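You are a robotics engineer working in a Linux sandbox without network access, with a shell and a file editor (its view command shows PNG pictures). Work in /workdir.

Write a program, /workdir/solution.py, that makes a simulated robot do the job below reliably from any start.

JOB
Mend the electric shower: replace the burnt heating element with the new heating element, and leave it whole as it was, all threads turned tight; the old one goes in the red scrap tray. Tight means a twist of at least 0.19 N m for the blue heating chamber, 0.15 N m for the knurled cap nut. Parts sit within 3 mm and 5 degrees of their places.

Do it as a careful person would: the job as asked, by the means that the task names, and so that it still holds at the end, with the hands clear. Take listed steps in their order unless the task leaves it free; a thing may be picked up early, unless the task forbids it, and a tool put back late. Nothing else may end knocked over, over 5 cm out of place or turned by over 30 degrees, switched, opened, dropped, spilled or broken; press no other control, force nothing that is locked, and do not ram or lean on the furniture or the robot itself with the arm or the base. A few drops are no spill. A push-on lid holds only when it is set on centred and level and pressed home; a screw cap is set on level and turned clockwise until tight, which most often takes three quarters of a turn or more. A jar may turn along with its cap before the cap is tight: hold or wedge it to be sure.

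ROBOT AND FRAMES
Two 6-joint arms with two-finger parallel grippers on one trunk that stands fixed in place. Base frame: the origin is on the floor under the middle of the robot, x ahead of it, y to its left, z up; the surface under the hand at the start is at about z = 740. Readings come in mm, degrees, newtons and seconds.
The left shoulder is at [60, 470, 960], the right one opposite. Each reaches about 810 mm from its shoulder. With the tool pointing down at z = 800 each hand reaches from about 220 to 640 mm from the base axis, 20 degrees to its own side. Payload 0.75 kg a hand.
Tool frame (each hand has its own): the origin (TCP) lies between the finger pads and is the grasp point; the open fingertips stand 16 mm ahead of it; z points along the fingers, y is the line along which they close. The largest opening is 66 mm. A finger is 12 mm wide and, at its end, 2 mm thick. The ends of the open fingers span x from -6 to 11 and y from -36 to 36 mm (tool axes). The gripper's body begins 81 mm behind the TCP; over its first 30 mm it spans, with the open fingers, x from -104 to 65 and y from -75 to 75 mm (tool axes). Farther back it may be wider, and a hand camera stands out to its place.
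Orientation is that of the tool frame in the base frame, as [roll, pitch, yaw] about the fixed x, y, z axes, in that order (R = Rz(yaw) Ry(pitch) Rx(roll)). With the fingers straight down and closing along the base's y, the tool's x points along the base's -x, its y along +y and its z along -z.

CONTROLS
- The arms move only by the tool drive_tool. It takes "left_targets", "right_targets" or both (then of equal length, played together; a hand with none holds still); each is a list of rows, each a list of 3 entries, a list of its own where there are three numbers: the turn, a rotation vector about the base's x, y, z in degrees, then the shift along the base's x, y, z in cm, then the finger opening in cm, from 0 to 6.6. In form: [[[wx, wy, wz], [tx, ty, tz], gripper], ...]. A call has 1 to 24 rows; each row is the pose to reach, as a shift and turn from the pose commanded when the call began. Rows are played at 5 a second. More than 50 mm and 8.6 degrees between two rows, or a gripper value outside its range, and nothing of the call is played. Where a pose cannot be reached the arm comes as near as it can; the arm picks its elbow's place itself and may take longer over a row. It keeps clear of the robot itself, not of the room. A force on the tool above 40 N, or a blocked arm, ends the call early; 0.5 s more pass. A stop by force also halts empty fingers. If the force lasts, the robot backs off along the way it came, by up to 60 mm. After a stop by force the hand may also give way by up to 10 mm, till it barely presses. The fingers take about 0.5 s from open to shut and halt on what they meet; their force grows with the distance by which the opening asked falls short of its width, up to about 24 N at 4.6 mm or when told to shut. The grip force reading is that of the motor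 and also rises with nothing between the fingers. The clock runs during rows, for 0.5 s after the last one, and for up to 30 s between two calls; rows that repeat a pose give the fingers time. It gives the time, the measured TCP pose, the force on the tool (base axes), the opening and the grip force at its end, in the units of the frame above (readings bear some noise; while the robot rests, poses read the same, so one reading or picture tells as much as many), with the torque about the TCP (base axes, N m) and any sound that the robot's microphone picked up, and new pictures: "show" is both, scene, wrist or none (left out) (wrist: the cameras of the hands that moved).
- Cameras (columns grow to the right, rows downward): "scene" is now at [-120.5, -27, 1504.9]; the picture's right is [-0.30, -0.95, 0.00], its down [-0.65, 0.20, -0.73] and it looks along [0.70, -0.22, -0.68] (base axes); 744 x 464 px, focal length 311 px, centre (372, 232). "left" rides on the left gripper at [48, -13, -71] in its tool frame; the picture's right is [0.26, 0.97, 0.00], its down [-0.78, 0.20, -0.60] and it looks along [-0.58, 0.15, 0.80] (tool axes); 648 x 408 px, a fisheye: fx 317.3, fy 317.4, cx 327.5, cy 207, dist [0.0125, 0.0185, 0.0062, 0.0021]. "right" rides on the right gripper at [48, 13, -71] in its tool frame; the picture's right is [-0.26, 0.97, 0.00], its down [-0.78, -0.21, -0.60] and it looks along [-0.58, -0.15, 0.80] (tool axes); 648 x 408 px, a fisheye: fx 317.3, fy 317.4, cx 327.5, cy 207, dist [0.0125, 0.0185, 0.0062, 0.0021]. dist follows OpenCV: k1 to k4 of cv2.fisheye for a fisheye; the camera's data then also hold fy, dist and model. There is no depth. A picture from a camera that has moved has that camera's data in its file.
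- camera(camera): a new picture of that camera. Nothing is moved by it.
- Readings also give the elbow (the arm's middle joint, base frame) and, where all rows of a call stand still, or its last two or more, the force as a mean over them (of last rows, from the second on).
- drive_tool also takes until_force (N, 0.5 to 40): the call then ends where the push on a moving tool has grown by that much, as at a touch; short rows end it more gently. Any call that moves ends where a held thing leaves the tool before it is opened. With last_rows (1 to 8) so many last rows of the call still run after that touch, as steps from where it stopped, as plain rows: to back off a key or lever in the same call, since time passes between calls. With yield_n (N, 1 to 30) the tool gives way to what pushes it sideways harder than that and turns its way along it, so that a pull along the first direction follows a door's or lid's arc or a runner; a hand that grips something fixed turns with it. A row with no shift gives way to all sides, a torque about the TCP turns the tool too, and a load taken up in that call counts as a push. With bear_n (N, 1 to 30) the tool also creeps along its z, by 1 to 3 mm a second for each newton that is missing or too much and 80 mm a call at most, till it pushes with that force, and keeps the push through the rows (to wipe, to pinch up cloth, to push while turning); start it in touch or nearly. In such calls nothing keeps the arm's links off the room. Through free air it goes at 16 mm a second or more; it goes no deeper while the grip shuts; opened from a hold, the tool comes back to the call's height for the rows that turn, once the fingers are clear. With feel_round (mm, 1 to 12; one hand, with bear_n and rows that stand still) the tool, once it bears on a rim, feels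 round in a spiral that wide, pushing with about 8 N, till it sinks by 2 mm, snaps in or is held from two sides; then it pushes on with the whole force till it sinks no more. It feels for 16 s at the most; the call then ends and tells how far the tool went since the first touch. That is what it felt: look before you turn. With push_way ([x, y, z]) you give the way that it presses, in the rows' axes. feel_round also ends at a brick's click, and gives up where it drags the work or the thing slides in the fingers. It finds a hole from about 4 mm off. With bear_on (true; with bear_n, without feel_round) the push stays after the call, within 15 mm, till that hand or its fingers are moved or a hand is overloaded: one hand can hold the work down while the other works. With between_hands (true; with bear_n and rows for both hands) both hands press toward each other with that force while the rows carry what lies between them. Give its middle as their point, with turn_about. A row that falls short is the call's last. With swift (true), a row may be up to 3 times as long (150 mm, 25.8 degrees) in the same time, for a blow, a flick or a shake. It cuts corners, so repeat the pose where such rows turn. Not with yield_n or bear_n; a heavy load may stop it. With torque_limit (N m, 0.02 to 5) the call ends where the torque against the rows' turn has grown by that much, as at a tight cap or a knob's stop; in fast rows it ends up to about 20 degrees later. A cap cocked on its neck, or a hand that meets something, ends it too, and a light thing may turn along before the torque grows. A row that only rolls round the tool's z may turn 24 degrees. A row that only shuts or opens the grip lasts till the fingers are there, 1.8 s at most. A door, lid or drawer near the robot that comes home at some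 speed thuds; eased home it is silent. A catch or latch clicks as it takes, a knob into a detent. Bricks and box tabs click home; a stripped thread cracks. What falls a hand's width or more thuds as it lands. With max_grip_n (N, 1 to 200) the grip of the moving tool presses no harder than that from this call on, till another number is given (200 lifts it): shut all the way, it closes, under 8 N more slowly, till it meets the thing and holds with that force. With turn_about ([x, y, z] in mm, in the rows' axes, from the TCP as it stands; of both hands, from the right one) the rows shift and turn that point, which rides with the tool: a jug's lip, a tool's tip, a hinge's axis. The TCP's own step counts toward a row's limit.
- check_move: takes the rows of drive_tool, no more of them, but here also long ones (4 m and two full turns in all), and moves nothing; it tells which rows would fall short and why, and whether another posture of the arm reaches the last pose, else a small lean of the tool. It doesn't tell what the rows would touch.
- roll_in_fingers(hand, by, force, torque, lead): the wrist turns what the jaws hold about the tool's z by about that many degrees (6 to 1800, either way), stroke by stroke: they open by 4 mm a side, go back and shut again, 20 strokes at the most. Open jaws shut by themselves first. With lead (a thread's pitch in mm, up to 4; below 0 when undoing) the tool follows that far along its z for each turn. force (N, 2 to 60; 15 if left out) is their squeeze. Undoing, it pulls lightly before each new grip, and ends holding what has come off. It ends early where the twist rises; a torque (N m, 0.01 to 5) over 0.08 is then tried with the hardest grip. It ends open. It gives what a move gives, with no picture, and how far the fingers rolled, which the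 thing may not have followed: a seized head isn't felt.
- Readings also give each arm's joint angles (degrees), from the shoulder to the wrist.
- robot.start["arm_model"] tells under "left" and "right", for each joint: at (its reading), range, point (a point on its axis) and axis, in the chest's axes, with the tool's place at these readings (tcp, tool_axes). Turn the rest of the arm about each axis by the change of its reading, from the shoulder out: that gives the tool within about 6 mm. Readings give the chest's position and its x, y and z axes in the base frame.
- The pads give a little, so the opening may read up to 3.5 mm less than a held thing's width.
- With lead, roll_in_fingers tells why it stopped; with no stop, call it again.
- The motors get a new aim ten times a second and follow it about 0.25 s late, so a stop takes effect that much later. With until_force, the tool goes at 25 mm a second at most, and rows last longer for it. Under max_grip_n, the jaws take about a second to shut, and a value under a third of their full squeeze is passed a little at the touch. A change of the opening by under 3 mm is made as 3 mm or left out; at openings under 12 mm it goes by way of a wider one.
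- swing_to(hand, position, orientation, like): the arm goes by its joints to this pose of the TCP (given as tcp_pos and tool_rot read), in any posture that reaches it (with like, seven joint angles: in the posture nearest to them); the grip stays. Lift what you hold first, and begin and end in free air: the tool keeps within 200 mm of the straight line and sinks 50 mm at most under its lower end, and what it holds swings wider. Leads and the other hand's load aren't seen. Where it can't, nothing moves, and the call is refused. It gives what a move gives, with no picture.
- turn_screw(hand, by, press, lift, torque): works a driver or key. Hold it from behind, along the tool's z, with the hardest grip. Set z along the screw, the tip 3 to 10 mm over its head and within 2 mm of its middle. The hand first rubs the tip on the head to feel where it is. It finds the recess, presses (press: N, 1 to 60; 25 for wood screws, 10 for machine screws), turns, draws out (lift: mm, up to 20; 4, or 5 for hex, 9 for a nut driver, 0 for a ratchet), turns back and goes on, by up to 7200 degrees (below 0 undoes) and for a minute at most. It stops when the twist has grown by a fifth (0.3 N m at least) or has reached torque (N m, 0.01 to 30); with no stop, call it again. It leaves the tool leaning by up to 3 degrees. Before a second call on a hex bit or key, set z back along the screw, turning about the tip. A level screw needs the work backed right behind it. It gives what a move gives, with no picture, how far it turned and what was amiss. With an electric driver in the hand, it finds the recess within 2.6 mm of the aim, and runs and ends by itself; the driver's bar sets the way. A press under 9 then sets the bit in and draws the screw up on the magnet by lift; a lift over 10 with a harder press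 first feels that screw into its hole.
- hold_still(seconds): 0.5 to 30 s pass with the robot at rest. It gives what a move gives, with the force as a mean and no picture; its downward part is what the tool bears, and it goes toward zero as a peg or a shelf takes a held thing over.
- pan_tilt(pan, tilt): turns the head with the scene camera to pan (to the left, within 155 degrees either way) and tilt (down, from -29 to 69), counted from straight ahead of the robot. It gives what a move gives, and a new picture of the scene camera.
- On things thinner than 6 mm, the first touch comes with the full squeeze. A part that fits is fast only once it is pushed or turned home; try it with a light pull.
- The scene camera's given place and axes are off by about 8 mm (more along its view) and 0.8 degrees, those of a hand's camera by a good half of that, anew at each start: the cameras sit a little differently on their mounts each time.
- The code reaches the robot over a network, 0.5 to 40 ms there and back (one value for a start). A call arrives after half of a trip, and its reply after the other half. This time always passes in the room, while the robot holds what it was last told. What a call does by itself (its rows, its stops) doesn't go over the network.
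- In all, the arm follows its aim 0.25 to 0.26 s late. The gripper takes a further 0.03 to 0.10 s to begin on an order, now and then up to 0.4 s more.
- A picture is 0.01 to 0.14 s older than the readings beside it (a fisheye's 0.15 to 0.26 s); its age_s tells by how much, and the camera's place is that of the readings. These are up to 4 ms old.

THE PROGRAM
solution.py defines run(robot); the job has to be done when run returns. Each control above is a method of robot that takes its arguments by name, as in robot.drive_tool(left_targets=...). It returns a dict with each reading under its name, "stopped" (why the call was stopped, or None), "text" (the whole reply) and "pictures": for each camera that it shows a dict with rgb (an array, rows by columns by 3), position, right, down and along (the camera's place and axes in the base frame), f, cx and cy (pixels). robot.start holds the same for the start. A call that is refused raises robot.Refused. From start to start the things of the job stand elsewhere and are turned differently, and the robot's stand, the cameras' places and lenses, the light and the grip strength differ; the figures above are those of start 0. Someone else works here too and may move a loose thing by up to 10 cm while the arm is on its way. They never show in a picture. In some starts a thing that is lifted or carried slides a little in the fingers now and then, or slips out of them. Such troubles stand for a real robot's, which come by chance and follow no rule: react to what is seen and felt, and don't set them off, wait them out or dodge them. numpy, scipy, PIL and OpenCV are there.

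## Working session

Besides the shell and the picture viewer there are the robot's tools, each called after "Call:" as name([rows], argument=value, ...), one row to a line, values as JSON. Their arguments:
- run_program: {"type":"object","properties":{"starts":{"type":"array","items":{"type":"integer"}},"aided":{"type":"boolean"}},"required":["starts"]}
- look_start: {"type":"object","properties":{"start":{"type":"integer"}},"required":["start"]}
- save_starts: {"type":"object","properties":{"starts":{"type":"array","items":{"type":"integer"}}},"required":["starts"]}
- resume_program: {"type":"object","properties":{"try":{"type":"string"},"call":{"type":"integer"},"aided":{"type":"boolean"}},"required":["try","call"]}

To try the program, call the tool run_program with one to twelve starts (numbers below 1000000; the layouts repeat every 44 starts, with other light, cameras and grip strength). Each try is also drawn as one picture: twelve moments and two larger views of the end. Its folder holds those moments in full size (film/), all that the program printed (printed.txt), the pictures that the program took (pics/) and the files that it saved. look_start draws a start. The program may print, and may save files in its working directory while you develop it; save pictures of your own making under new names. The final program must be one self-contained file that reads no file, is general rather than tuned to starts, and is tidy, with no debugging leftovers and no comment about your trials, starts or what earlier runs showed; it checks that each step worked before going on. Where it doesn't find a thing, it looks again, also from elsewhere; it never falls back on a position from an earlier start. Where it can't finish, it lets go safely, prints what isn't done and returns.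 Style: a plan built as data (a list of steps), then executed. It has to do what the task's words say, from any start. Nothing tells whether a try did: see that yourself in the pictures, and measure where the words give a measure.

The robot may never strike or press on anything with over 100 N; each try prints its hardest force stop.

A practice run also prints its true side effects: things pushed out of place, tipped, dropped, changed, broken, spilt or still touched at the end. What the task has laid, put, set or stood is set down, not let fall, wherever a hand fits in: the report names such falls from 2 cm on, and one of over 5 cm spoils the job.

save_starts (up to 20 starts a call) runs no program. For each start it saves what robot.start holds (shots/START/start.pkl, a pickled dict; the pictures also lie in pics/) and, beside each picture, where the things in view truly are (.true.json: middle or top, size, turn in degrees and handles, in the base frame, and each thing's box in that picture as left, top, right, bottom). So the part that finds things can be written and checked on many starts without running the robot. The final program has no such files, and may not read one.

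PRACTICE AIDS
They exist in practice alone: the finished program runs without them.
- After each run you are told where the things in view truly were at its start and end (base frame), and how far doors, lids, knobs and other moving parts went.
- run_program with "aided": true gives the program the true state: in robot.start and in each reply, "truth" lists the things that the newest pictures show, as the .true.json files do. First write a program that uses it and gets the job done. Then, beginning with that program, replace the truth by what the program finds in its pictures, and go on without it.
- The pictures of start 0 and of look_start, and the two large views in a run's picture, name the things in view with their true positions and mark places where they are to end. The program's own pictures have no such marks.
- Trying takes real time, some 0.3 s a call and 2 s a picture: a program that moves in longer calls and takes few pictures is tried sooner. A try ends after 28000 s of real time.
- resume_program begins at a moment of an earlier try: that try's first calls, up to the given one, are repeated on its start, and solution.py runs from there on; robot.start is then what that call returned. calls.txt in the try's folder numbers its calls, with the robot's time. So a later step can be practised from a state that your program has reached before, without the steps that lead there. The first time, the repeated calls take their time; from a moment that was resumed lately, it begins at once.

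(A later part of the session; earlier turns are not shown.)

```bash
cd /workdir && python3 final.py && cp -r src old/src_042 && cp solution.py old/solution_final_b.py && sed -n 1,480p solution.py
```

```text
unused ['_', 'run']
undefined []
  local unused in edges {'pose'}
  local unused in plausible {'view', 'pose'}
  local unused in turned_away {'view'}
  local unused in attitude {'standing'}
  local unused in sight {'play', 'least'}
  local unused in sight_at_rest {'tilt', 'least'}
2014 lines; over 120: 0 longest 120
"""Mend the electric shower: swap its burnt heating element for the new one and put it together again.

The head camera finds the shower and maps the bench. The holes of the spray plate calibrate the arms and
their cameras, and each part is placed by fitting its outline to the pictures from a hand. `run` holds the plan.
"""

from collections import namedtuple
from functools import cached_property, lru_cache
from itertools import product

import cv2
import numpy as np
from numpy.linalg import inv, norm
from scipy import ndimage
from scipy.optimize import least_squares
from scipy.spatial import cKDTree
from scipy.spatial.distance import cdist
from scipy.spatial.transform import Rotation

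UP = np.array([0.0, 0.0, 1.0])
DOWN = np.diag([-1.0, 1.0, -1.0])


class Trouble(Exception):
    """A step did not work."""


# ---------------------------------------------------------------- geometry (mm, degrees)

def turn(vector):
    return Rotation.from_rotvec(np.array(vector, float), degrees=True).as_matrix()


def turn_of(matrix):
    return Rotation.from_matrix(matrix).as_rotvec(degrees=True)


def rot_y(angle):
    c, s = np.cos(np.radians(angle)), np.sin(np.radians(angle))
    return np.array([[c, 0, s], [0, 1.0, 0], [-s, 0, c]])


def rot_z(angle):
    c, s = np.cos(np.radians(angle)), np.sin(np.radians(angle))
    return np.array([[c, -s, 0], [s, c, 0], [0, 0, 1.0]])


def frame(rotation=np.eye(3), place=(0, 0, 0)):
    pose = np.eye(4)
    pose[:3, :3], pose[:3, 3] = rotation, place
    return pose


def frame_of(six):
    return frame(turn(six[3:6]), six[:3])


def carry(pose, points):
    return np.asarray(points, float) @ pose[:3, :3].T + pose[:3, 3]


def shifted(pose, shift):
    return frame(pose[:3, :3], pose[:3, 3] + shift)


def raised(pose, height):
    return shifted(pose, height * UP)


def gap(pose, goal):
    """Shift and turn from one pose to another, in base axes."""
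    return np.r_[goal[:3, 3] - pose[:3, 3], turn_of(goal[:3, :3] @ pose[:3, :3].T)]


def heading(vector):
    return np.degrees(np.arctan2(vector[1], vector[0]))


def wrap(angle, period=360.0):
    return (angle + period / 2) % period - period / 2


def unit(vector):
    return np.asarray(vector, float) / norm(vector)


def level(angle):
    return rot_z(angle)[:, 0]


def aim(place, yaw, lean=0.0, roll=0.0):
    """Tool pose at a place: pointing down, leaning toward a heading, rolled about its own axis."""
    return frame(rot_z(yaw) @ rot_y(-lean) @ rot_z(roll) @ DOWN, place)


def slope(pose):
    """Angle between a pose's z and the vertical line."""
    return np.degrees(np.arccos(min(1.0, abs(pose[2, 2]))))


# ---------------------------------------------------------------- pictures

class View:
    """A picture with its lens and the best known pose of its camera."""

    def __init__(self, picture, pose=None):
        self.rgb = picture["rgb"]
        self.focal = np.array([picture["f"], picture.get("fy", picture["f"])])
        self.centre = np.array([picture["cx"], picture["cy"]])
        self.dist = picture.get("dist")
        u, _, v = np.linalg.svd(np.c_[picture["right"], picture["down"], picture["along"]])
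        self.given = frame(u @ v, picture["position"])
        self.pose = self.given if pose is None else pose
        self.arm = self.joints = self.tool = self.width = None

    @cached_property
    def tones(self):
        return cv2.GaussianBlur(np.log(self.rgb.astype(np.float32) + 25), (0, 0), 0.8)

    def bend(self, angle):
        k, square = self.dist, angle * angle
        return angle * (1 + square * (k[0] + square * (k[1] + square * (k[2] + square * k[3]))))

    def pixels(self, points, pose=None):
        pose = self.pose if pose is None else pose
        local = (np.asarray(points, float) - pose[:3, 3]) @ pose[:3, :3]
        if self.dist is None:
            return local[..., :2] / np.maximum(local[..., 2:], 1.0) * self.focal + self.centre
        side = np.hypot(local[..., 0], local[..., 1]) + 1e-9
        scale = self.bend(np.arctan2(side, local[..., 2])) / side
        return local[..., :2] * scale[..., None] * self.focal + self.centre

    def rays(self, pixels):
        flat = (np.asarray(pixels, float) - self.centre) / self.focal
        side = norm(flat, axis=-1, keepdims=True) + 1e-9
        if self.dist is None:
            angle = np.arctan(side)
        else:
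            angles = np.linspace(0, 1.6, 801)
            angle = np.interp(side, self.bend(angles), angles)
        return np.concatenate([flat / side * np.sin(angle), np.cos(angle)], -1) @ self.pose[:3, :3].T

    def on_plane(self, pixels, plane):
        """Where the rays of some pixels meet the xy plane of a pose, in its axes."""
        rays, eye = self.rays(pixels) @ plane[:3, :3], carry(inv(plane), self.pose[:3, 3])
        return (eye - rays * eye[2] / np.minimum(rays[..., 2:], -1e-3))[..., :2]

    def shows(self, pixels, margin=2):
        rows, columns = self.rgb.shape[:2]
        return ((pixels >= margin) & (pixels <= np.array([columns, rows]) - 1 - margin)).all(-1)


def sample(image, pixels):
    """Image values at an array of pixel places."""
    flat = np.asarray(pixels, np.float32).reshape(-1, 2)
    padded = np.resize(np.clip(flat, -9, 9999), (-(-len(flat) // 1024), 1024, 2))
    values = cv2.remap(image, padded, None, cv2.INTER_LINEAR, borderMode=cv2.BORDER_REPLICATE)
    return values.reshape((-1,) + image.shape[2:])[:len(flat)].reshape(np.shape(pixels)[:-1] + image.shape[2:])


# ---------------------------------------------------------------- arms

SIDE = {"left": -1, "right": 1}
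UPPER_ARM, FOREARM, HAND = np.array([60.0, 0.0, 300.0]), 300.0, 199.7
REACH = 599.0
JOINT_LOW = np.array([-170, -100, 14, -170, -100, -168.0])
JOINT_HIGH = np.array([170, 67, 170, 170, 121, 168.0])
STIFFNESS = 7.0  # N m per degree, at shoulder and elbow
OPEN = 66.0
FINGER_END = 16.0


def shoulder(hand):
    return np.array([60.0, -470.0 * SIDE[hand], 960.0])


def forward(hand, joints, jacobian=False):
    """Tool pose at these joint angles; on request also its change per degree of each joint."""
    side, base = SIDE[hand], shoulder(hand)
    waist = rot_z(side * joints[0])
    upper = waist @ rot_y(joints[1])
    fore = upper @ rot_y(joints[2])
    rolled = fore @ rot_z(side * joints[3])
    bent = rolled @ rot_y(joints[4])
    elbow = base + upper @ UPPER_ARM
    wrist = elbow + fore[:, 2] * FOREARM
    pose = frame(bent @ rot_z(side * joints[5]), wrist + bent[:, 2] * HAND)
    if not jacobian:
        return pose
    axes = np.array([side * UP, waist[:, 1], waist[:, 1], side * fore[:, 2], rolled[:, 1], side * bent[:, 2]])
    levers = pose[:3, 3] - np.array([base, base, elbow, wrist, wrist, wrist])
    return pose, np.vstack([np.radians(np.cross(axes, levers)).T, axes.T])


def inverse(hand, pose, near=None):
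    """Joint angles for a tool pose (elbow up, wrist unflipped), or None if it is out of reach."""
    side = SIDE[hand]
    wrist = pose[:3, 3] - pose[:3, 2] * HAND - shoulder(hand)
    span, upper = norm(wrist), norm(UPPER_ARM)
    if not 150 < span < upper + FOREARM - 0.5:
        return None
    crook = np.degrees(np.arctan2(UPPER_ARM[0], UPPER_ARM[2]))
    at_shoulder = np.degrees(np.arccos((upper ** 2 + span ** 2 - FOREARM ** 2) / (2 * upper * span)))
    at_elbow = np.degrees(np.arccos((span ** 2 - upper ** 2 - FOREARM ** 2) / (2 * upper * FOREARM)))
    lift, bend = np.degrees(np.arccos(wrist[2] / span)) - at_shoulder - crook, at_elbow + crook
    rest = (rot_z(heading(wrist)) @ rot_y(lift + bend)).T @ pose[:3, :3]
    joints = np.array([side * heading(wrist), lift, bend, side * heading(rest[:, 2]),
                       np.degrees(np.arccos(np.clip(rest[2, 2], -1, 1))),
                       side * np.degrees(np.arctan2(rest[2, 1], -rest[2, 0]))])
    return joints if near is None else near + wrap(joints - near)


def lags(joints):
    """Friction leaves a joint at its command plus one of these: the first after rising, the second after falling."""
    loaded = 1.1 + 1.05 * np.sin(np.radians(joints[1] + 11))
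    return np.array([[-0.12, 0.30, -0.05, -0.15, -0.15, -0.22], [0.17, loaded, 0.65, 0.22, 0.30, 0.18]])


def strain(joints):
    """How awkward a posture is; infinite at full stretch, near a joint's end or with a straight wrist."""
    roll, bend, spin = np.abs(joints[3:])
    if joints[1] > 65 or joints[2] < 31 or roll > 110 or not 20 < bend < 116 or spin > 163:
        return np.inf
    near_ends = [2 * (joints[1] - 61), 37 - joints[2], 25 - bend, bend - 108, (roll - 95) / 2, spin - 155]
    return (np.maximum(0, near_ends).sum()
            + 0.3 * max(0, 55 - joints[2]) + 0.3 * max(0, 50 - bend) + 0.05 * roll + 0.02 * spin)


def finger_section(back):
    """Least x, greatest x and thickness of a finger (tool axes) this far from its end."""
    return -3 - 0.13 * back, 8 + 0.23 * back, 2 + 0.38 * back


@lru_cache
def hand_points(opening):
    """Points on the hand (tool frame), each with the room that it needs; the finger ends come first."""
    points = []
    for back in (0, 8, 16, 28, 42, 58, 76, 97):
        low, high, thick = finger_section(back)
        points += [(x, side * (opening / 2 + y), FINGER_END - back, 1.5 + back / 40)
                   for x in (low, high) for y in (0, thick) for side in (-1, 1)]
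    points += [(x, y, z, 4) for x in (-25, 0, 25) for y in range(-75, 76, 15) for z in (-81, -111)]
    camera = ((40, -75), (52, -68), (64, -60), (65, -80), (65, -100))
    heel = ((-45, -83), (-65, -83), (-85, -83), (-104, -83), (-104, -106), (-104, -130))
    points += [(x, y, z, 4) for x, z in camera + heel for y in (-24, 0, 24)]
    return np.array(points + [(0, 0, -140, 40), (0, 0, -HAND, 45)], float)


class Arm:
    """One arm: its readings, its calibration, and moves that make up for joint friction."""

    def __init__(self, robot, hand):
        self.robot, self.hand = robot, hand
        self.offsets, self.stand, self.calibrated = np.zeros(6), np.eye(4), False
        self.snapped = False
        self.take(robot.start)
        self.given_mount = inv(forward(hand, self.joints)) @ View(robot.start["pictures"][hand]).given
        self.mount = self.given_mount
        self.command = self.at_ease
        self.opening, self.load = OPEN, None

    def take(self, reply):
        """Keep a reply's readings; the tool pose refines the coarsely rounded joint angles."""
        self.stopped, self.text = reply["stopped"], reply["text"]
        self.snapped |= "snap" in self.text
        read = lambda name: np.array(reply[f"{self.hand}_{name}"], float)
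        joints = np.delete(read("joint angles"), 2)
        pose, jacobian = forward(self.hand, joints, True)
        tool = frame(Rotation.from_euler("xyz", read("tool_rot"), degrees=True).as_matrix(), read("tcp_pos"))
        weights = np.repeat([0.4, 0.7], 3)
        self.joints = joints + np.linalg.lstsq(np.vstack([jacobian * weights[:, None], np.eye(6)]),
                                               np.r_[gap(pose, tool) * weights, np.zeros(6)], rcond=None)[0]
        self.force, self.torque, self.width = read("force"), read("ft_torque"), float(read("grip_width"))

    def pose_at(self, joints):
        return self.stand @ forward(self.hand, joints + self.offsets)

    @property
    def pose(self):
        return self.pose_at(self.joints)

    @property
    def shoulder(self):
        return carry(self.stand, shoulder(self.hand))

    @property
    def at_ease(self):
        """The commands that have the joints in the middle of their slack, so that nothing creeps or presses."""
        return self.joints - lags(self.joints).mean(0)

    def solve(self, pose, near=None):
        """Joint readings at which the tool truly has this pose, or None."""
        joints = inverse(self.hand, inv(self.stand) @ pose, None if near is None else near + self.offsets)
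        if joints is None:
            return None
        joints = joints - self.offsets
        return joints if (joints > JOINT_LOW).all() and (joints < JOINT_HIGH).all() else None

    def facing(self, place, roll=0.0, lean=0.0):
        """Tool pose at a place, leaning outward and rolled as seen from the shoulder."""
        return aim(place, heading(place - self.shoulder), lean, roll)

    def wound(self, place, angle):
        """Tool pose at a place, pointing down, with the last joint at this reading."""
        return self.facing(place, -SIDE[self.hand] * (angle + self.offsets[5]))

    def within_reach(self, pose, spare=0.0):
        """The pose, drawn in toward the shoulder as far as it must be."""
        wrist = pose[:3, 3] - pose[:3, 2] * HAND - self.shoulder
        excess = norm(wrist[:2]) - np.sqrt((REACH - spare) ** 2 - wrist[2] ** 2)
        return shifted(pose, -max(0.0, excess) * level(heading(wrist)))

    def body(self, joints, opening):
        """Points on hand and forearm (base frame), and the room that each needs."""
        tool, points = self.pose_at(joints), hand_points(opening)
        wrist = carry(tool, points[-1, :3])
        forearm = rot_z(SIDE[self.hand] * joints[0]) @ rot_y(joints[1] + joints[2])[:, 2]
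        return (np.vstack([carry(tool, points[:, :3]), wrist - np.outer([60, 120, 180], forearm)]),
                np.r_[points[:, 3], 35, 35, 35])

    def play(self, commands, opening=None, **options):
        """Send commanded joint angles as rows."""
        if opening is not None:
            self.opening = float(np.clip(opening, 0, OPEN))
        for first in range(0, len(commands), 24):
            part, start = commands[first:first + 24], forward(self.hand, self.command)
            steps = [gap(start, forward(self.hand, joints)) for joints in part]
            rows = [[step[3:].tolist(), (step[:3] / 10).tolist(), self.opening / 10] for step in steps]
            self.take(self.robot.drive_tool(**{f"{self.hand}_targets": rows}, **options))
            self.command = part[-1].copy()
            if self.stopped or "bear_n" in options:
                self.command = self.joints if "measured one" in self.text else self.at_ease
            if self.stopped:
                break

    def with_slack(self, path):
        """Commands under which the joints follow a path in spite of their friction."""
        commands, last, command = [], self.joints, self.command
        for joints in path:
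            moves = np.abs(joints - last) > 0.04
            command = np.where(moves, joints - np.where(joints > last, *lags(joints)), command)
            last = np.where(moves, joints, last)
            commands.append(command)
        return commands

    def paced(self, commands, step=45.0, swing=8.0):
        """The same commands with rows put in between wherever a step is too long."""
        rows, last = [], self.command
        for command in commands:
            change = gap(forward(self.hand, last), forward(self.hand, command))
            count = int(max(norm(change[:3]) / step, norm(change[3:]) / swing)) + 1
            rows += [last + (command - last) * (i + 1) / count for i in range(count)]
            last = command
        return rows

    def line(self, goal, step):
        """Joint angles that take the tool along the straight line to a goal."""
        start, end, path = self.pose[:3, 3], self.solve(goal), []
        if end is not None:
            count = int(max(norm(goal[:3, 3] - start) / step, np.abs(end - self.joints).max() / 7.5)) + 1
            for share in np.arange(1, count + 1) / count:
                joints = self.joints + (end - self.joints) * share
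                place = start + (goal[:3, 3] - start) * share
                path.append(self.solve(frame(self.pose_at(joints)[:3, :3], place), joints))
        if end is None or any(joints is None for joints in path):
            raise Trouble(f"the {self.hand} arm cannot reach {goal[:3, 3].round()}")
        return path

    def upward(self, joints, height):
        """Joint angles that raise the tool from a posture to a height, as straight as reach allows."""
        pose, path = self.pose_at(joints), [joints]
        rise = height - pose[2, 3]
        for lift in np.linspace(0, rise, int(rise / 25) + 2)[1:] if rise > 1 else ():
            higher = self.solve(self.within_reach(raised(pose, lift)), path[-1])
            if higher is None or higher[4] < 15:
                break
            path.append(higher)
        return path

    def tucked(self, joints):
        """A posture high up near the shoulder, with the waist and the last joint as in the given one."""
        place = self.shoulder + 270 * level(SIDE[self.hand] * joints[0]) + 100 * UP
        return self.solve(self.wound(place, joints[5]), joints)

    def across(self, start, end):
        """Joint angles in even steps after one posture, up to another."""
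        count = int(max(norm(self.pose_at(end)[:3, 3] - self.pose_at(start)[:3, 3]) / 32,
                        np.abs(end - start).max() / 7)) + 1
        return list(np.linspace(start, end, count + 1))[1:]

    def follow(self, path, free=True, **options):
        """Run along joint angles. In free air, learn where each joint now stands in its slack."""
        before, rows = self.joints, self.paced(self.with_slack(path))
        self.play(rows + rows[-1:], **options)
        if free and not self.stopped:
            lag = np.where(np.abs(self.joints - before) > 0.08, path[-1], self.joints) - self.command
            self.command = self.joints - np.clip(lag, *lags(self.joints))

    def move(self, goal, step=35.0, **options):
        self.follow(self.line(goal, step), **options)

    def settle(self, goal, sideways=0.9, upright=1.5, tries=6):
        """Correct the pose until the tool stands at the goal; the last sideways bit is the wrist's."""
        for _ in range(tries):
            miss = gap(self.pose, goal)
            if abs(miss[2]) > upright or norm(miss[:2]) > 2.5 or norm(miss[3:]) > 0.9:
                self.move(goal)
            elif norm(miss[:2]) > sideways:
                jacobian = forward(self.hand, self.joints + self.offsets, True)[1]
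                nudge = np.linalg.lstsq(jacobian[np.ix_([0, 1, 5], [3, 4, 5])], miss[[0, 1, 5]], rcond=0.02)[0]
                self.follow([self.joints + np.r_[0, 0, 0, nudge]])
            else:
                break

    def relax(self):
        self.play(self.paced([self.at_ease]))

    def lower(self, goal, over, under):
        """Go down in short stages, from `over` a pose to `under` it; tells whether something stopped the tool."""
        for height in np.linspace(over - 3.5, -under, int((over + under - 4) // 5.5) + 2):
            before = self.pose[2, 3]
            self.follow(self.line(raised(goal, height), 3), free=False)
            short, stuck = self.pose[2, 3] - goal[2, 3] - height, self.pose[2, 3] > before - 1
            if self.stopped or short > 1.8 and self.force[2] > 4.5 or short > 3 and stuck:
                return True
        return False

    def lean_on(self, force):
        """Change of the commands that presses the tool straight down with this force."""
        levers = np.degrees(forward(self.hand, self.joints, True)[1][2]) / 1000
        return -force * levers / STIFFNESS * [0, 1, 1, 0, 0, 0]

    def bear(self, force):
        """Press straight down on what the tool touches."""
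        without_slack = np.where([0, 1, 0, 0, 0, 0], self.joints - lags(self.joints)[0], self.command)
        self.play([without_slack + self.lean_on(0.6 * force)])
        for _ in range(5):
            if self.stopped or self.force[2] > force - 2:
                break
            self.play([self.command + self.lean_on(min(force - self.force[2], 10))])

    def roll(self, angle, step=22.0, sink=0.0, **options):
        """Turn the last joint to a reading, while the command sinks by some millimetres."""
        sinking = np.array([0, -sink / forward(self.hand, self.joints, True)[1][2, 1], 0, 0, 0, 0])
        change = np.r_[sinking[:5], angle - self.command[5]]
        count = int(abs(change[5]) / step) + 1
        self.play([self.command + change * (i + 1) / count for i in range(count)], **options)

    def grip(self, opening):
        """Set the fingers with the arm at ease; gives the width that they stop at."""
        for _ in range(3):
            if opening == self.opening and not self.stopped:
                break
            if np.abs(self.at_ease - self.command).max() > 1.3:
                self.relax()
            self.play([self.at_ease] * 2, opening)
        return self.width

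    def look(self):
        """A picture from the hand, taken at rest."""
        for _ in range(3):
            before = self.pose
            self.play([self.command])
            if norm(gap(before, self.pose)[:3]) < 0.7:
                break
        view = View(self.robot.camera(camera=self.hand)["pictures"][self.hand], self.pose @ self.mount)
        view.arm, view.joints, view.tool, view.width = self, self.joints, self.pose, self.width
        return view


# ---------------------------------------------------------------- the spray plate's holes

BENCH = 740.0
RINGS = ((29.0, 18), (37.0, 24), (45.0, 30))
HOLES = np.array([[radius * np.sin(a), radius * np.cos(a), (45 - radius) * 0.023]
                  for radius, count in RINGS for a in np.arange(count) * 2 * np.pi / count])
HOLES_HIGH = 845.0


def dark_dots(rgb):
```

Call:
run_program(starts=[20011,21025,22039,23053,24067,25081,26095,27109,28123,29137,30151,31165])

```text
start 20011: the program ran to its end; ended at 1019 s after 636 calls; force stops 0; side effects: none; picture: runs/042_start20011/film.png
truly, at the start (base frame, mm): grey spray plate middle [525.0, 145.0, 840.0], turned -90.0 degrees; new heating element middle [403.0, 85.0, 749.0], turned -84.0 degrees; knurled cap nut middle [525.0, 145.0, 868.0], turned -90.0 degrees; scrap top [515.0, -38.0, 744.0], turned 23.0 degrees; notched timber block middle [410.0, -300.0, 765.0], turned -86.0 degrees; red scrap tray middle [515.0, -38.0, 752.0], turned 23.0 degrees
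truly, at the end (base frame, mm): grey spray plate middle [526.0, 144.0, 840.0], turned -91.0 degrees; knurled cap nut middle [525.0, 145.0, 868.0], turned -169.0 degrees; burnt heating element middle [511.0, -39.0, 767.0], turned -157.0 degrees; scrap top [515.0, -38.0, 744.0], turned 23.0 degrees; head track middle [410.0, -560.0, 755.0], turned -92.0 degrees; yellow conduit middle [494.0, -535.0, 762.0], turned -90.0 degrees; notched timber block middle [410.0, -300.0, 765.0], turned -86.0 degrees; punched steel stud middle [565.0, -340.0, 757.0], turned -3.0 degrees
done: find the shower
done: measure the shower
done: match the right arm to the left
done: stand the new element ready
done: take off the cap nut
done: take off the spray plate
done: take off the heating chamber
done: see how the burnt element sits
done: put the burnt element in the scrap tray
trouble (plug in the new element): the new element lies askew in the fingers
trouble (letting go): the new element did not come to rest
trouble (letting go): the new element did not come to rest
trouble (plug in the new element): the new element lies askew in the fingers
trouble (plug in the new element): the new element is not where it was
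trouble (plug in the new element): the new element slipped from the fingers
done: plug in the new element
done: screw on the heating chamber
trouble (set on the spray plate): the spray plate slipped from the fingers
done: set on the spray plate
trouble (screw on the cap nut): the cap nut is not where it was
done: screw on the cap nut
done: take the hands clear

start 21025: the program ran to its end; ended at 620 s after 406 calls; force stops 0; side effects: none; picture: runs/042_start21025/film.png
truly, at the start (base frame, mm): grey spray plate middle [425.0, 45.0, 840.0], turned -90.0 degrees; new heating element middle [296.0, 35.0, 749.0], turned -48.0 degrees; knurled cap nut middle [425.0, 45.0, 868.0], turned -90.0 degrees; scrap top [390.0, -108.0, 744.0], turned -76.0 degrees; red scrap tray middle [390.0, -108.0, 752.0], turned -76.0 degrees; leaflet middle [678.0, 102.0, 873.0], turned -102.0 degrees; notched timber block middle [310.0, -400.0, 765.0], turned -86.0 degrees; red grommet middle [480.0, -360.0, 749.0], turned -90.0 degrees; punched steel stud middle [465.0, -440.0, 757.0], turned -3.0 degrees
truly, at the end (base frame, mm): grey spray plate middle [425.0, 45.0, 840.0], turned -90.0 degrees; knurled cap nut middle [425.0, 45.0, 868.0], turned -22.0 degrees; burnt heating element middle [389.0, -110.0, 767.0], turned -161.0 degrees; scrap top [390.0, -108.0, 744.0], turned -76.0 degrees; notched timber block middle [310.0, -400.0, 765.0], turned -86.0 degrees; punched steel stud middle [465.0, -440.0, 757.0], turned -3.0 degrees; yellow conduit middle [394.0, -635.0, 762.0], turned -90.0 degrees; head track middle [310.0, -660.0, 755.0], turned -92.0 degrees; red grommet middle [480.0, -360.0, 749.0], turned -90.0 degrees
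done: find the shower
done: measure the shower
done: match the right arm to the left
done: stand the new element ready
done: take off the cap nut
done: take off the spray plate
done: take off the heating chamber
done: see how the burnt element sits
done: put the burnt element in the scrap tray
done: plug in the new element
done: screw on the heating chamber
done: set on the spray plate
done: screw on the cap nut
done: take the hands clear

start 22039: the program ran to its end; ended at 713 s after 470 calls; force stops 0; side effects: none; picture: runs/042_start22039/film.png
truly, at the start (base frame, mm): grey spray plate middle [375.0, -5.0, 840.0], turned -90.0 degrees; new heating element middle [324.0, 147.0, 749.0], turned -102.0 degrees; knurled cap nut middle [375.0, -5.0, 868.0], turned -90.0 degrees; scrap top [397.0, -192.0, 744.0], turned 131.0 degrees; red scrap tray middle [397.0, -192.0, 752.0], turned 131.0 degrees; leaflet middle [622.0, -99.0, 873.0], turned -82.0 degrees; red grommet middle [430.0, -410.0, 749.0], turned -90.0 degrees; notched timber block middle [260.0, -450.0, 765.0], turned -86.0 degrees; punched steel stud middle [415.0, -490.0, 757.0], turned -3.0 degrees
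truly, at the end (base frame, mm): grey spray plate middle [375.0, -6.0, 840.0], turned -90.0 degrees; knurled cap nut middle [375.0, -5.0, 868.0], turned -48.0 degrees; burnt heating element middle [395.0, -194.0, 767.0], turned 179.0 degrees; scrap top [397.0, -192.0, 744.0], turned 131.0 degrees; notched timber block middle [260.0, -450.0, 765.0], turned -86.0 degrees; punched steel stud middle [415.0, -490.0, 757.0], turned -3.0 degrees; red grommet middle [430.0, -410.0, 749.0], turned -90.0 degrees; yellow conduit middle [344.0, -685.0, 762.0], turned -90.0 degrees; head track middle [260.0, -710.0, 755.0], turned -92.0 degrees; red scrap tray middle [397.0, -192.0, 752.0], turned 131.0 degrees
done: find the shower
done: measure the shower
done: match the right arm to the left
done: stand the new element ready
done: take off the cap nut
done: take off the spray plate
done: take off the heating chamber
done: see how the burnt element sits
done: put the burnt element in the scrap tray
done: plug in the new element
done: screw on the heating chamber
trouble (set on the spray plate): the spray plate slipped from the fingers
done: set on the spray plate
done: screw on the cap nut
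done: take the hands clear

start 23053: the program ran to its end; ended at 647 s after 393 calls; force stops 0; side effects: none; picture: runs/042_start23053/film.png
truly, at the start (base frame, mm): grey spray plate middle [425.0, 145.0, 840.0], turned -90.0 degrees; new heating element middle [361.0, 52.0, 749.0], turned 94.0 degrees; knurled cap nut middle [425.0, 145.0, 868.0], turned -90.0 degrees; scrap top [344.0, -93.0, 744.0], turned -25.0 degrees; red scrap tray middle [344.0, -93.0, 752.0], turned -25.0 degrees; notched timber block middle [310.0, -300.0, 765.0], turned -86.0 degrees; red grommet middle [480.0, -260.0, 749.0], turned -90.0 degrees; leaflet middle [631.0, 47.0, 873.0], turned -97.0 degrees; punched steel stud middle [465.0, -340.0, 757.0], turned -3.0 degrees
truly, at the end (base frame, mm): grey spray plate middle [426.0, 144.0, 840.0], turned -92.0 degrees; knurled cap nut middle [425.0, 145.0, 868.0], turned -113.0 degrees; burnt heating element middle [346.0, -94.0, 767.0], turned -180.0 degrees; scrap top [344.0, -93.0, 744.0], turned -25.0 degrees; head track middle [310.0, -560.0, 755.0], turned -92.0 degrees; yellow conduit middle [394.0, -535.0, 762.0], turned -90.0 degrees; notched timber block middle [310.0, -300.0, 765.0], turned -86.0 degrees; punched steel stud middle [465.0, -340.0, 757.0], turned -3.0 degrees; red grommet middle [480.0, -260.0, 749.0], turned -90.0 degrees
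done: find the shower
done: measure the shower
done: match the right arm to the left
done: stand the new element ready
done: take off the cap nut
done: take off the spray plate
done: take off the heating chamber
done: see how the burnt element sits
done: put the burnt element in the scrap tray
done: plug in the new element
done: screw on the heating chamber
done: set on the spray plate
done: screw on the cap nut
done: take the hands clear

start 24067: the program ran to its end; ended at 739 s after 471 calls; force stops 0; side effects: none; picture: runs/042_start24067/film.png
truly, at the start (base frame, mm): grey spray plate middle [475.0, 95.0, 840.0], turned -90.0 degrees; new heating element middle [437.0, -32.0, 749.0], turned 48.0 degrees; knurled cap nut middle [475.0, 95.0, 868.0], turned -90.0 degrees; scrap top [455.0, -164.0, 744.0], turned -49.0 degrees; red scrap tray middle [455.0, -164.0, 752.0], turned -49.0 degrees; notched timber block middle [360.0, -350.0, 765.0], turned -86.0 degrees; red grommet middle [530.0, -310.0, 749.0], turned -90.0 degrees; punched steel stud middle [515.0, -390.0, 757.0], turned -3.0 degrees
truly, at the end (base frame, mm): grey spray plate middle [475.0, 95.0, 840.0], turned -90.0 degrees; knurled cap nut middle [475.0, 95.0, 868.0], turned -96.0 degrees; burnt heating element middle [452.0, -162.0, 767.0], turned -178.0 degrees; scrap top [455.0, -164.0, 744.0], turned -49.0 degrees; notched timber block middle [360.0, -350.0, 765.0], turned -86.0 degrees; head track middle [360.0, -610.0, 755.0], turned -92.0 degrees; yellow conduit middle [444.0, -585.0, 762.0], turned -90.0 degrees; punched steel stud middle [515.0, -390.0, 757.0], turned -3.0 degrees; red grommet middle [530.0, -310.0, 749.0], turned -90.0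 degrees
done: find the shower
done: measure the shower
done: match the right arm to the left
trouble (stand the new element ready): the new element is not where it was
done: stand the new element ready
done: take off the cap nut
done: take off the spray plate
done: take off the heating chamber
done: see how the burnt element sits
trouble (put the burnt element in the scrap tray): the burnt element is not where it was
done: put the burnt element in the scrap tray
done: plug in the new element
done: screw on the heating chamber
done: set on the spray plate
done: screw on the cap nut
done: take the hands clear

start 25081: the program ran to its end; ended at 615 s after 407 calls; force stops 0; side effects: none; picture: runs/042_start25081/film.png
truly, at the start (base frame, mm): grey spray plate middle [425.0, 45.0, 840.0], turned -90.0 degrees; new heating element middle [270.0, 22.0, 749.0], turned -171.0 degrees; knurled cap nut middle [425.0, 45.0, 868.0], turned -90.0 degrees; scrap top [354.0, -153.0, 744.0], turned -36.0 degrees; red scrap tray middle [354.0, -153.0, 752.0], turned -36.0 degrees; notched timber block middle [310.0, -400.0, 765.0], turned -86.0 degrees
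truly, at the end (base frame, mm): grey spray plate middle [425.0, 44.0, 840.0], turned -90.0 degrees; knurled cap nut middle [425.0, 45.0, 868.0], turned -115.0 degrees; burnt heating element middle [354.0, -154.0, 767.0], turned -140.0 degrees; scrap top [354.0, -153.0, 744.0], turned -36.0 degrees; notched timber block middle [310.0, -400.0, 765.0], turned -86.0 degrees; punched steel stud middle [465.0, -440.0, 757.0], turned -3.0 degrees; yellow conduit middle [394.0, -635.0, 762.0], turned -90.0 degrees; head track middle [310.0, -660.0, 755.0], turned -92.0 degrees; red grommet middle [480.0, -360.0, 749.0], turned -90.0 degrees
done: find the shower
done: measure the shower
done: match the right arm to the left
done: stand the new element ready
done: take off the cap nut
done: take off the spray plate
done: take off the heating chamber
done: see how the burnt element sits
done: put the burnt element in the scrap tray
done: plug in the new element
done: screw on the heating chamber
done: set on the spray plate
done: screw on the cap nut
done: take the hands clear

start 26095: the program ran to its end; ended at 741 s after 457 calls; force stops 0; side effects: none; picture: runs/042_start26095/film.png
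truly, at the start (base frame, mm): grey spray plate middle [475.0, 95.0, 840.0], turned -90.0 degrees; new heating element middle [379.0, -27.0, 749.0], turned -177.0 degrees; knurled cap nut middle [475.0, 95.0, 868.0], turned -90.0 degrees; scrap top [482.0, -68.0, 744.0], turned -105.0 degrees; red scrap tray middle [482.0, -68.0, 752.0], turned -105.0 degrees; notched timber block middle [360.0, -350.0, 765.0], turned -86.0 degrees; red grommet middle [530.0, -310.0, 749.0], turned -90.0 degrees; leaflet middle [713.0, 194.0, 873.0], turned -84.0 degrees; punched steel stud middle [515.0, -390.0, 757.0], turned -3.0 degrees
truly, at the end (base frame, mm): grey spray plate middle [475.0, 94.0, 840.0], turned -90.0 degrees; knurled cap nut middle [475.0, 95.0, 868.0], turned 159.0 degrees; burnt heating element middle [473.0, -64.0, 767.0], turned -156.0 degrees; scrap top [482.0, -68.0, 744.0], turned -105.0 degrees; notched timber block middle [360.0, -350.0, 765.0], turned -86.0 degrees; head track middle [360.0, -610.0, 755.0], turned -92.0 degrees; yellow conduit middle [444.0, -585.0, 762.0], turned -90.0 degrees; punched steel stud middle [515.0, -390.0, 757.0], turned -3.0 degrees; red grommet middle [530.0, -310.0, 749.0], turned -90.0 degrees
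done: find the shower
done: measure the shower
done: match the right arm to the left
done: stand the new element ready
done: take off the cap nut
done: take off the spray plate
done: take off the heating chamber
done: see how the burnt element sits
done: put the burnt element in the scrap tray
done: plug in the new element
done: screw on the heating chamber
done: set on the spray plate
done: screw on the cap nut
done: take the hands clear

start 27109: the program ran to its end; ended at 639 s after 414 calls; force stops 0; side effects: none; picture: runs/042_start27109/film.png
truly, at the start (base frame, mm): grey spray plate middle [425.0, 45.0, 840.0], turned -90.0 degrees; new heating element middle [314.0, 60.0, 749.0], turned -102.0 degrees; knurled cap nut middle [425.0, 45.0, 868.0], turned -90.0 degrees; scrap top [371.0, -178.0, 744.0], turned -37.0 degrees; red scrap tray middle [371.0, -178.0, 752.0], turned -37.0 degrees; leaflet middle [604.0, -72.0, 873.0], turned -88.0 degrees; notched timber block middle [310.0, -400.0, 765.0], turned -86.0 degrees; red grommet middle [480.0, -360.0, 749.0], turned -90.0 degrees; punched steel stud middle [465.0, -440.0, 757.0], turned -3.0 degrees
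truly, at the end (base frame, mm): grey spray plate middle [426.0, 44.0, 840.0], turned -90.0 degrees; knurled cap nut middle [425.0, 45.0, 868.0], turned -46.0 degrees; burnt heating element middle [371.0, -180.0, 767.0], turned -161.0 degrees; scrap top [371.0, -178.0, 744.0], turned -37.0 degrees; notched timber block middle [310.0, -400.0, 765.0], turned -86.0 degrees; punched steel stud middle [465.0, -440.0, 757.0], turned -3.0 degrees; yellow conduit middle [394.0, -635.0, 762.0], turned -90.0 degrees; head track middle [310.0, -660.0, 755.0], turned -92.0 degrees; red grommet middle [480.0, -360.0, 749.0], turned -90.0 degrees; red scrap tray middle [371.0, -178.0, 752.0], turned -37.0 degrees
done: find the shower
done: measure the shower
done: match the right arm to the left
done: stand the new element ready
done: take off the cap nut
done: take off the spray plate
done: take off the heating chamber
done: see how the burnt element sits
done: put the burnt element in the scrap tray
done: plug in the new element
done: screw on the heating chamber
done: set on the spray plate
done: screw on the cap nut
done: take the hands clear

start 28123: the program ran to its end; ended at 638 s after 420 calls; force stops 0; side effects: none; picture: runs/042_start28123/film.png
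truly, at the start (base frame, mm): grey spray plate middle [425.0, 95.0, 840.0], turned -90.0 degrees; new heating element middle [399.0, -5.0, 749.0], turned -67.0 degrees; knurled cap nut middle [425.0, 95.0, 868.0], turned -90.0 degrees; scrap top [318.0, -164.0, 744.0], turned -75.0 degrees; red scrap tray middle [318.0, -164.0, 752.0], turned -75.0 degrees; notched timber block middle [310.0, -350.0, 765.0], turned -86.0 degrees; leaflet middle [678.0, 151.0, 873.0], turned -94.0 degrees; red grommet middle [480.0, -310.0, 749.0], turned -90.0 degrees; punched steel stud middle [465.0, -390.0, 757.0], turned -3.0 degrees
truly, at the end (base frame, mm): grey spray plate middle [426.0, 94.0, 840.0], turned -90.0 degrees; knurled cap nut middle [425.0, 95.0, 868.0], turned -116.0 degrees; burnt heating element middle [305.0, -173.0, 767.0], turned -160.0 degrees; scrap top [318.0, -164.0, 744.0], turned -75.0 degrees; notched timber block middle [310.0, -350.0, 765.0], turned -86.0 degrees; yellow conduit middle [394.0, -585.0, 762.0], turned -90.0 degrees; head track middle [310.0, -610.0, 755.0], turned -92.0 degrees; punched steel stud middle [465.0, -390.0, 757.0], turned -3.0 degrees; red grommet middle [480.0, -310.0, 749.0], turned -90.0 degrees
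done: find the shower
done: measure the shower
done: match the right arm to the left
done: stand the new element ready
done: take off the cap nut
done: take off the spray plate
done: take off the heating chamber
done: see how the burnt element sits
done: put the burnt element in the scrap tray
done: plug in the new element
done: screw on the heating chamber
done: set on the spray plate
done: screw on the cap nut
done: take the hands clear

start 29137: the program ran to its end; ended at 704 s after 439 calls; force stops 0; side effects: none; picture: runs/042_start29137/film.png
truly, at the start (base frame, mm): grey spray plate middle [425.0, 45.0, 840.0], turned -90.0 degrees; new heating element middle [559.0, -58.0, 749.0], turned 17.0 degrees; knurled cap nut middle [425.0, 45.0, 868.0], turned -90.0 degrees; scrap top [368.0, -206.0, 744.0], turned -64.0 degrees; red scrap tray middle [368.0, -206.0, 752.0], turned -64.0 degrees; notched timber block middle [310.0, -400.0, 765.0], turned -86.0 degrees; red grommet middle [480.0, -360.0, 749.0], turned -90.0 degrees; punched steel stud middle [465.0, -440.0, 757.0], turned -3.0 degrees; leaflet middle [713.0, -39.0, 873.0], turned -86.0 degrees
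truly, at the end (base frame, mm): grey spray plate middle [426.0, 44.0, 840.0], turned -93.0 degrees; knurled cap nut middle [425.0, 45.0, 868.0], turned -20.0 degrees; burnt heating element middle [368.0, -206.0, 767.0], turned 179.0 degrees; scrap top [368.0, -206.0, 744.0], turned -64.0 degrees; notched timber block middle [310.0, -400.0, 765.0], turned -86.0 degrees; punched steel stud middle [465.0, -440.0, 757.0], turned -3.0 degrees; yellow conduit middle [394.0, -635.0, 762.0], turned -90.0 degrees; head track middle [310.0, -660.0, 755.0], turned -92.0 degrees; red grommet middle [480.0, -360.0, 749.0], turned -90.0 degrees; red scrap tray middle [368.0, -206.0, 752.0], turned -64.0 degrees
done: find the shower
done: measure the shower
done: match the right arm to the left
done: stand the new element ready
done: take off the cap nut
done: take off the spray plate
done: take off the heating chamber
done: see how the burnt element sits
done: put the burnt element in the scrap tray
done: plug in the new element
done: screw on the heating chamber
trouble (set on the spray plate): the spray plate is not where it was
done: set on the spray plate
done: screw on the cap nut
done: take the hands clear

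start 30151: the program ran to its end; ended at 4536 s after 1365 calls; force stops 0; side effects: none; picture: runs/042_start30151/film.png
truly, at the start (base frame, mm): grey spray plate middle [425.0, 45.0, 840.0], turned -90.0 degrees; new heating element middle [278.0, -11.0, 749.0], turned 101.0 degrees; knurled cap nut middle [425.0, 45.0, 868.0], turned -90.0 degrees; scrap top [362.0, -141.0, 744.0], turned -18.0 degrees; red scrap tray middle [362.0, -141.0, 752.0], turned -18.0 degrees; leaflet middle [667.0, 67.0, 873.0], turned -75.0 degrees; notched timber block middle [310.0, -400.0, 765.0], turned -86.0 degrees
truly, at the end (base frame, mm): grey spray plate middle [327.0, 277.0, 758.0], turned -70.0 degrees; new heating element middle [358.0, -142.0, 753.0], turned 84.0 degrees; blue heating chamber middle [447.0, 243.0, 780.0], turned 169.0 degrees; knurled cap nut middle [286.0, -4.0, 750.0], turned -144.0 degrees; burnt heating element middle [364.0, -106.0, 753.0], turned -173.0 degrees; scrap top [363.0, -139.0, 744.0], turned -18.0 degrees; notched timber block middle [310.0, -400.0, 765.0], turned -86.0 degrees; punched steel stud middle [465.0, -440.0, 757.0], turned -3.0 degrees; yellow conduit middle [394.0, -635.0, 762.0], turned -90.0 degrees; head track middle [310.0, -660.0, 755.0], turned -92.0 degrees; red grommet middle [480.0, -360.0, 749.0], turned -90.0 degrees
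done: find the shower
done: measure the shower
done: match the right arm to the left
done: stand the new element ready
done: take off the cap nut
done: take off the spray plate
done: take off the heating chamber
done: see how the burnt element sits
done: put the burnt element in the scrap tray
trouble (plug in the new element): the new element is not where it was
trouble (plug in the new element): the new element is nowhere to be seen
trouble (plug in the new element): the new element is nowhere to be seen
trouble (plug in the new element): the new element is nowhere to be seen
trouble (plug in the new element): the new element is nowhere to be seen
trouble (plug in the new element): the new element is nowhere to be seen
trouble (plug in the new element): the new element is nowhere to be seen
trouble (plug in the new element): the new element is nowhere to be seen
not done: plug in the new element; screw on the heating chamber; set on the spray plate; screw on the cap nut; take the hands clear

start 31165: the program ran to its end; ended at 769 s after 461 calls; force stops 0; side effects: none; picture: runs/042_start31165/film.png
truly, at the start (base frame, mm): grey spray plate middle [375.0, -5.0, 840.0], turned -90.0 degrees; new heating element middle [262.0, 45.0, 749.0], turned -21.0 degrees; knurled cap nut middle [375.0, -5.0, 868.0], turned -90.0 degrees; scrap top [316.0, -173.0, 744.0], turned -156.0 degrees; red scrap tray middle [316.0, -173.0, 752.0], turned -156.0 degrees; red grommet middle [430.0, -410.0, 749.0], turned -90.0 degrees; leaflet middle [604.0, -2.0, 873.0], turned -82.0 degrees; notched timber block middle [260.0, -450.0, 765.0], turned -86.0 degrees; punched steel stud middle [415.0, -490.0, 757.0], turned -3.0 degrees
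truly, at the end (base frame, mm): grey spray plate middle [374.0, -6.0, 840.0], turned -90.0 degrees; knurled cap nut middle [375.0, -5.0, 868.0], turned -92.0 degrees; burnt heating element middle [310.0, -161.0, 767.0], turned -159.0 degrees; scrap top [316.0, -173.0, 744.0], turned -156.0 degrees; notched timber block middle [260.0, -450.0, 765.0], turned -86.0 degrees; punched steel stud middle [415.0, -490.0, 757.0], turned -3.0 degrees; red grommet middle [430.0, -410.0, 749.0], turned -90.0 degrees; yellow conduit middle [344.0, -685.0, 762.0], turned -90.0 degrees; head track middle [260.0, -710.0, 755.0], turned -92.0 degrees; red scrap tray middle [316.0, -173.0, 752.0], turned -156.0 degrees
done: find the shower
done: measure the shower
done: match the right arm to the left
done: stand the new element ready
trouble (take off the cap nut): the cap nut slipped from the fingers
done: take off the cap nut
done: take off the spray plate
done: take off the heating chamber
done: see how the burnt element sits
done: put the burnt element in the scrap tray
done: plug in the new element
done: screw on the heating chamber
done: set on the spray plate
done: screw on the cap nut
done: take the hands clear
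```

View /workdir/runs/042_start30151/film.png

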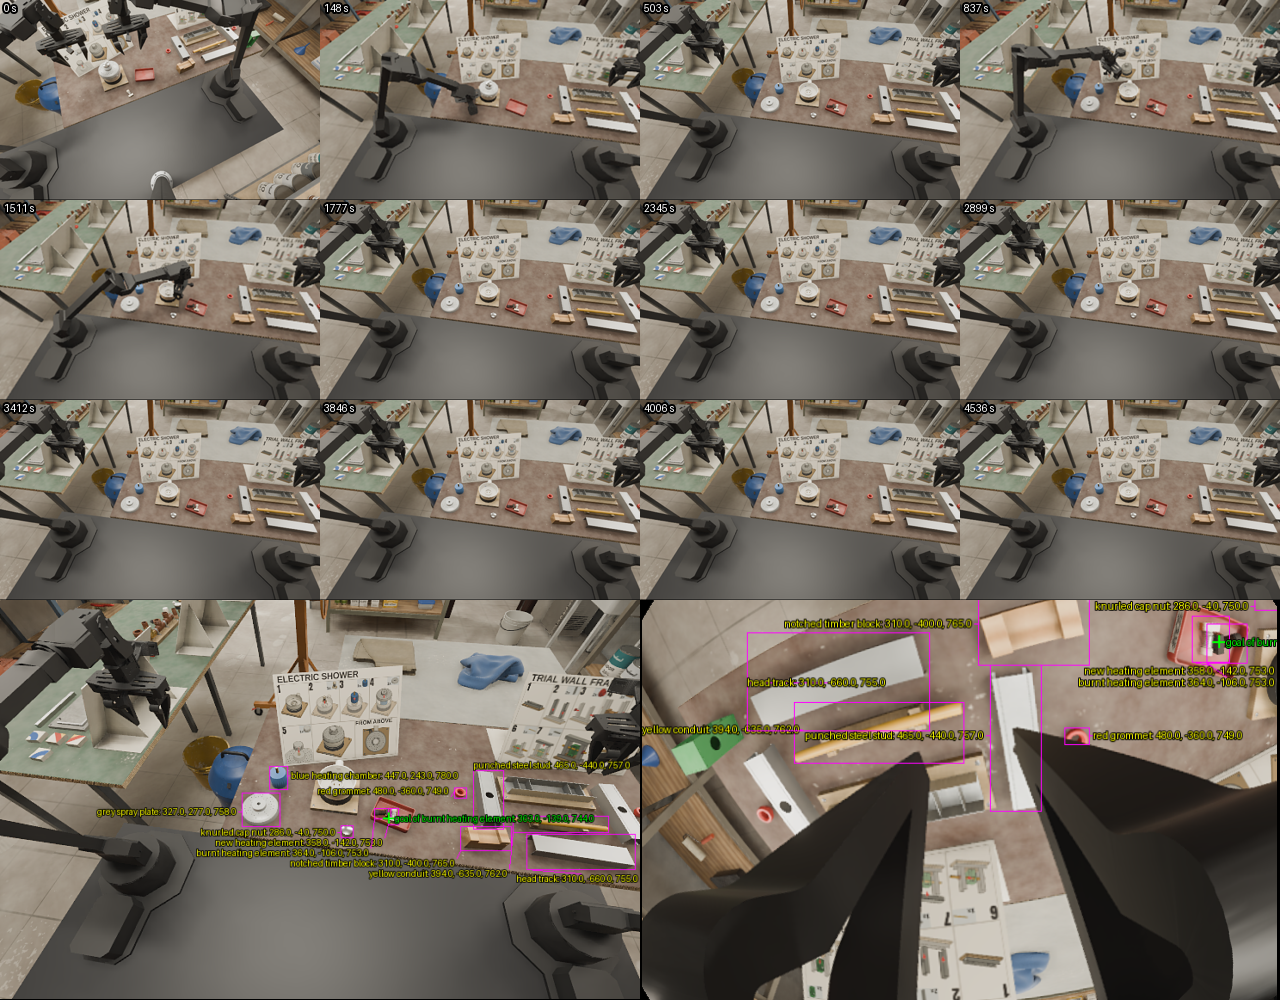

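```bash
cd /workdir && ls runs/042_start30151 && ls runs/042_start30151/pics | grep png | head -150 | tr '\n' ' ' && cat t40.py && ls -l --time-style=full-iso runs/042_*/film.png
```

```text
calls.txt
film
film.png
pics
printed.txt
solution.py
000_left.png 000_right.png 000_scene.png 004_scene.png 009_left.png 013_left.png 019_left.png 022_left.png 026_left.png 029_left.png 033_left.png 035_scene.png 040_right.png 045_right.png 048_right.png 053_right.png 057_right.png 062_right.png 066_right.png 068_scene.png 072_left.png 076_left.png 087_left.png 098_left.png 1002_left.png 1005_left.png 1007_scene.png 1010_left.png 1014_left.png 1017_left.png 1021_left.png 1024_left.png 1027_left.png 1030_left.png 1034_left.png 1038_left.png 1042_left.png 1045_left.png 1050_left.png 1054_left.png 1057_left.png 1060_left.png 1063_left.png 1067_left.png 1070_left.png 1073_left.png 1076_left.png 1079_left.png 1082_left.png 1087_left.png 1091_left.png 1094_left.png 1099_left.png 1102_left.png 1105_left.png 1107_scene.png 1111_left.png 1115_left.png 1122_left.png 1126_left.png 1130_left.png 1134_left.png 1139_scene.png 1140_scene.png 1143_left.png 1146_left.png 1149_left.png 1152_left.png 1154_scene.png 1157_left.png 1161_left.png 1164_left.png 1167_left.png 1170_left.png 1174_left.png 1178_left.png 1181_left.png 1185_left.png 1189_left.png 118_left.png 1194_left.png 1197_left.png 1202_left.png 1206_left.png 1210_left.png 1213_left.png 1216_left.png 1219_left.png 1223_left.png 1226_left.png 1230_left.png 1234_left.png 1238_left.png 1243_left.png 1246_left.png 1249_left.png 1251_scene.png 1256_left.png 1260_left.png 1267_left.png 1271_left.png 1275_left.png 1279_left.png 1284_scene.png 1285_scene.png 1288_left.png 1292_left.png 1295_left.png 1298_left.png 1300_scene.png 1303_left.png 1307_left.png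 1310_left.png 1314_left.png 1317_left.png 1320_left.png 1323_left.png 1327_left.png 1332_left.png 1335_left.png 1339_left.png 1343_left.png 1347_left.png 1350_left.png 1355_left.png 1358_left.png 1362_left.png 1365_left.png 1368_left.png 1371_left.png 1374_left.png 1377_left.png 1382_left.png 1386_left.png 1390_left.png 1395_left.png 1398_left.png 1401_left.png 1403_scene.png 1407_left.png 1411_left.png 1418_left.png 1422_left.png 1426_left.png 1430_left.png 175_left.png 185_left.png 197_left.png 232_left.png 242_left.png from tools import *
import json
def pv(run, name):
    d=json.load(open(f'/workdir/runs/{run}/pics/{name}.json')); d['rgb']=cv2.imread(f'/workdir/runs/{run}/pics/{name}.png')[:,:,::-1].copy()
    v=View(d); v.file=name+'.png'; return v
if __name__=='__main__':
    grid([draw(pv(sys.argv[1],n),k=float(sys.argv[3])) for n in sys.argv[4:]],int(sys.argv[2]))
-rw-r--r-- 1 agent agent 1651025 1970-01-01 00:00:00.000000000 +0000 runs/042_start20011/film.png
-rw-r--r-- 1 agent agent 1669705 1970-01-01 00:00:00.000000000 +0000 runs/042_start21025/film.png
-rw-r--r-- 1 agent agent 1657697 1970-01-01 00:00:00.000000000 +0000 runs/042_start22039/film.png
-rw-r--r-- 1 agent agent 1743589 1970-01-01 00:00:00.000000000 +0000 runs/042_start23053/film.png
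-rw-r--r-- 1 agent agent 1667194 1970-01-01 00:00:00.000000000 +0000 runs/042_start24067/film.png
-rw-r--r-- 1 agent agent 1701578 1970-01-01 00:00:00.000000000 +0000 runs/042_start25081/film.png
-rw-r--r-- 1 agent agent 1716451 1970-01-01 00:00:00.000000000 +0000 runs/042_start26095/film.png
-rw-r--r-- 1 agent agent 1696455 1970-01-01 00:00:00.000000000 +0000 runs/042_start27109/film.png
-rw-r--r-- 1 agent agent 1657323 1970-01-01 00:00:00.000000000 +0000 runs/042_start28123/film.png
-rw-r--r-- 1 agent agent 1613950 1970-01-01 00:00:00.000000000 +0000 runs/042_start29137/film.png
-rw-r--r-- 1 agent agent 1670098 1970-01-01 00:00:00.000000000 +0000 runs/042_start30151/film.png
-rw-r--r-- 1 agent agent 1764654 1970-01-01 00:00:00.000000000 +0000 runs/042_start31165/film.png
```

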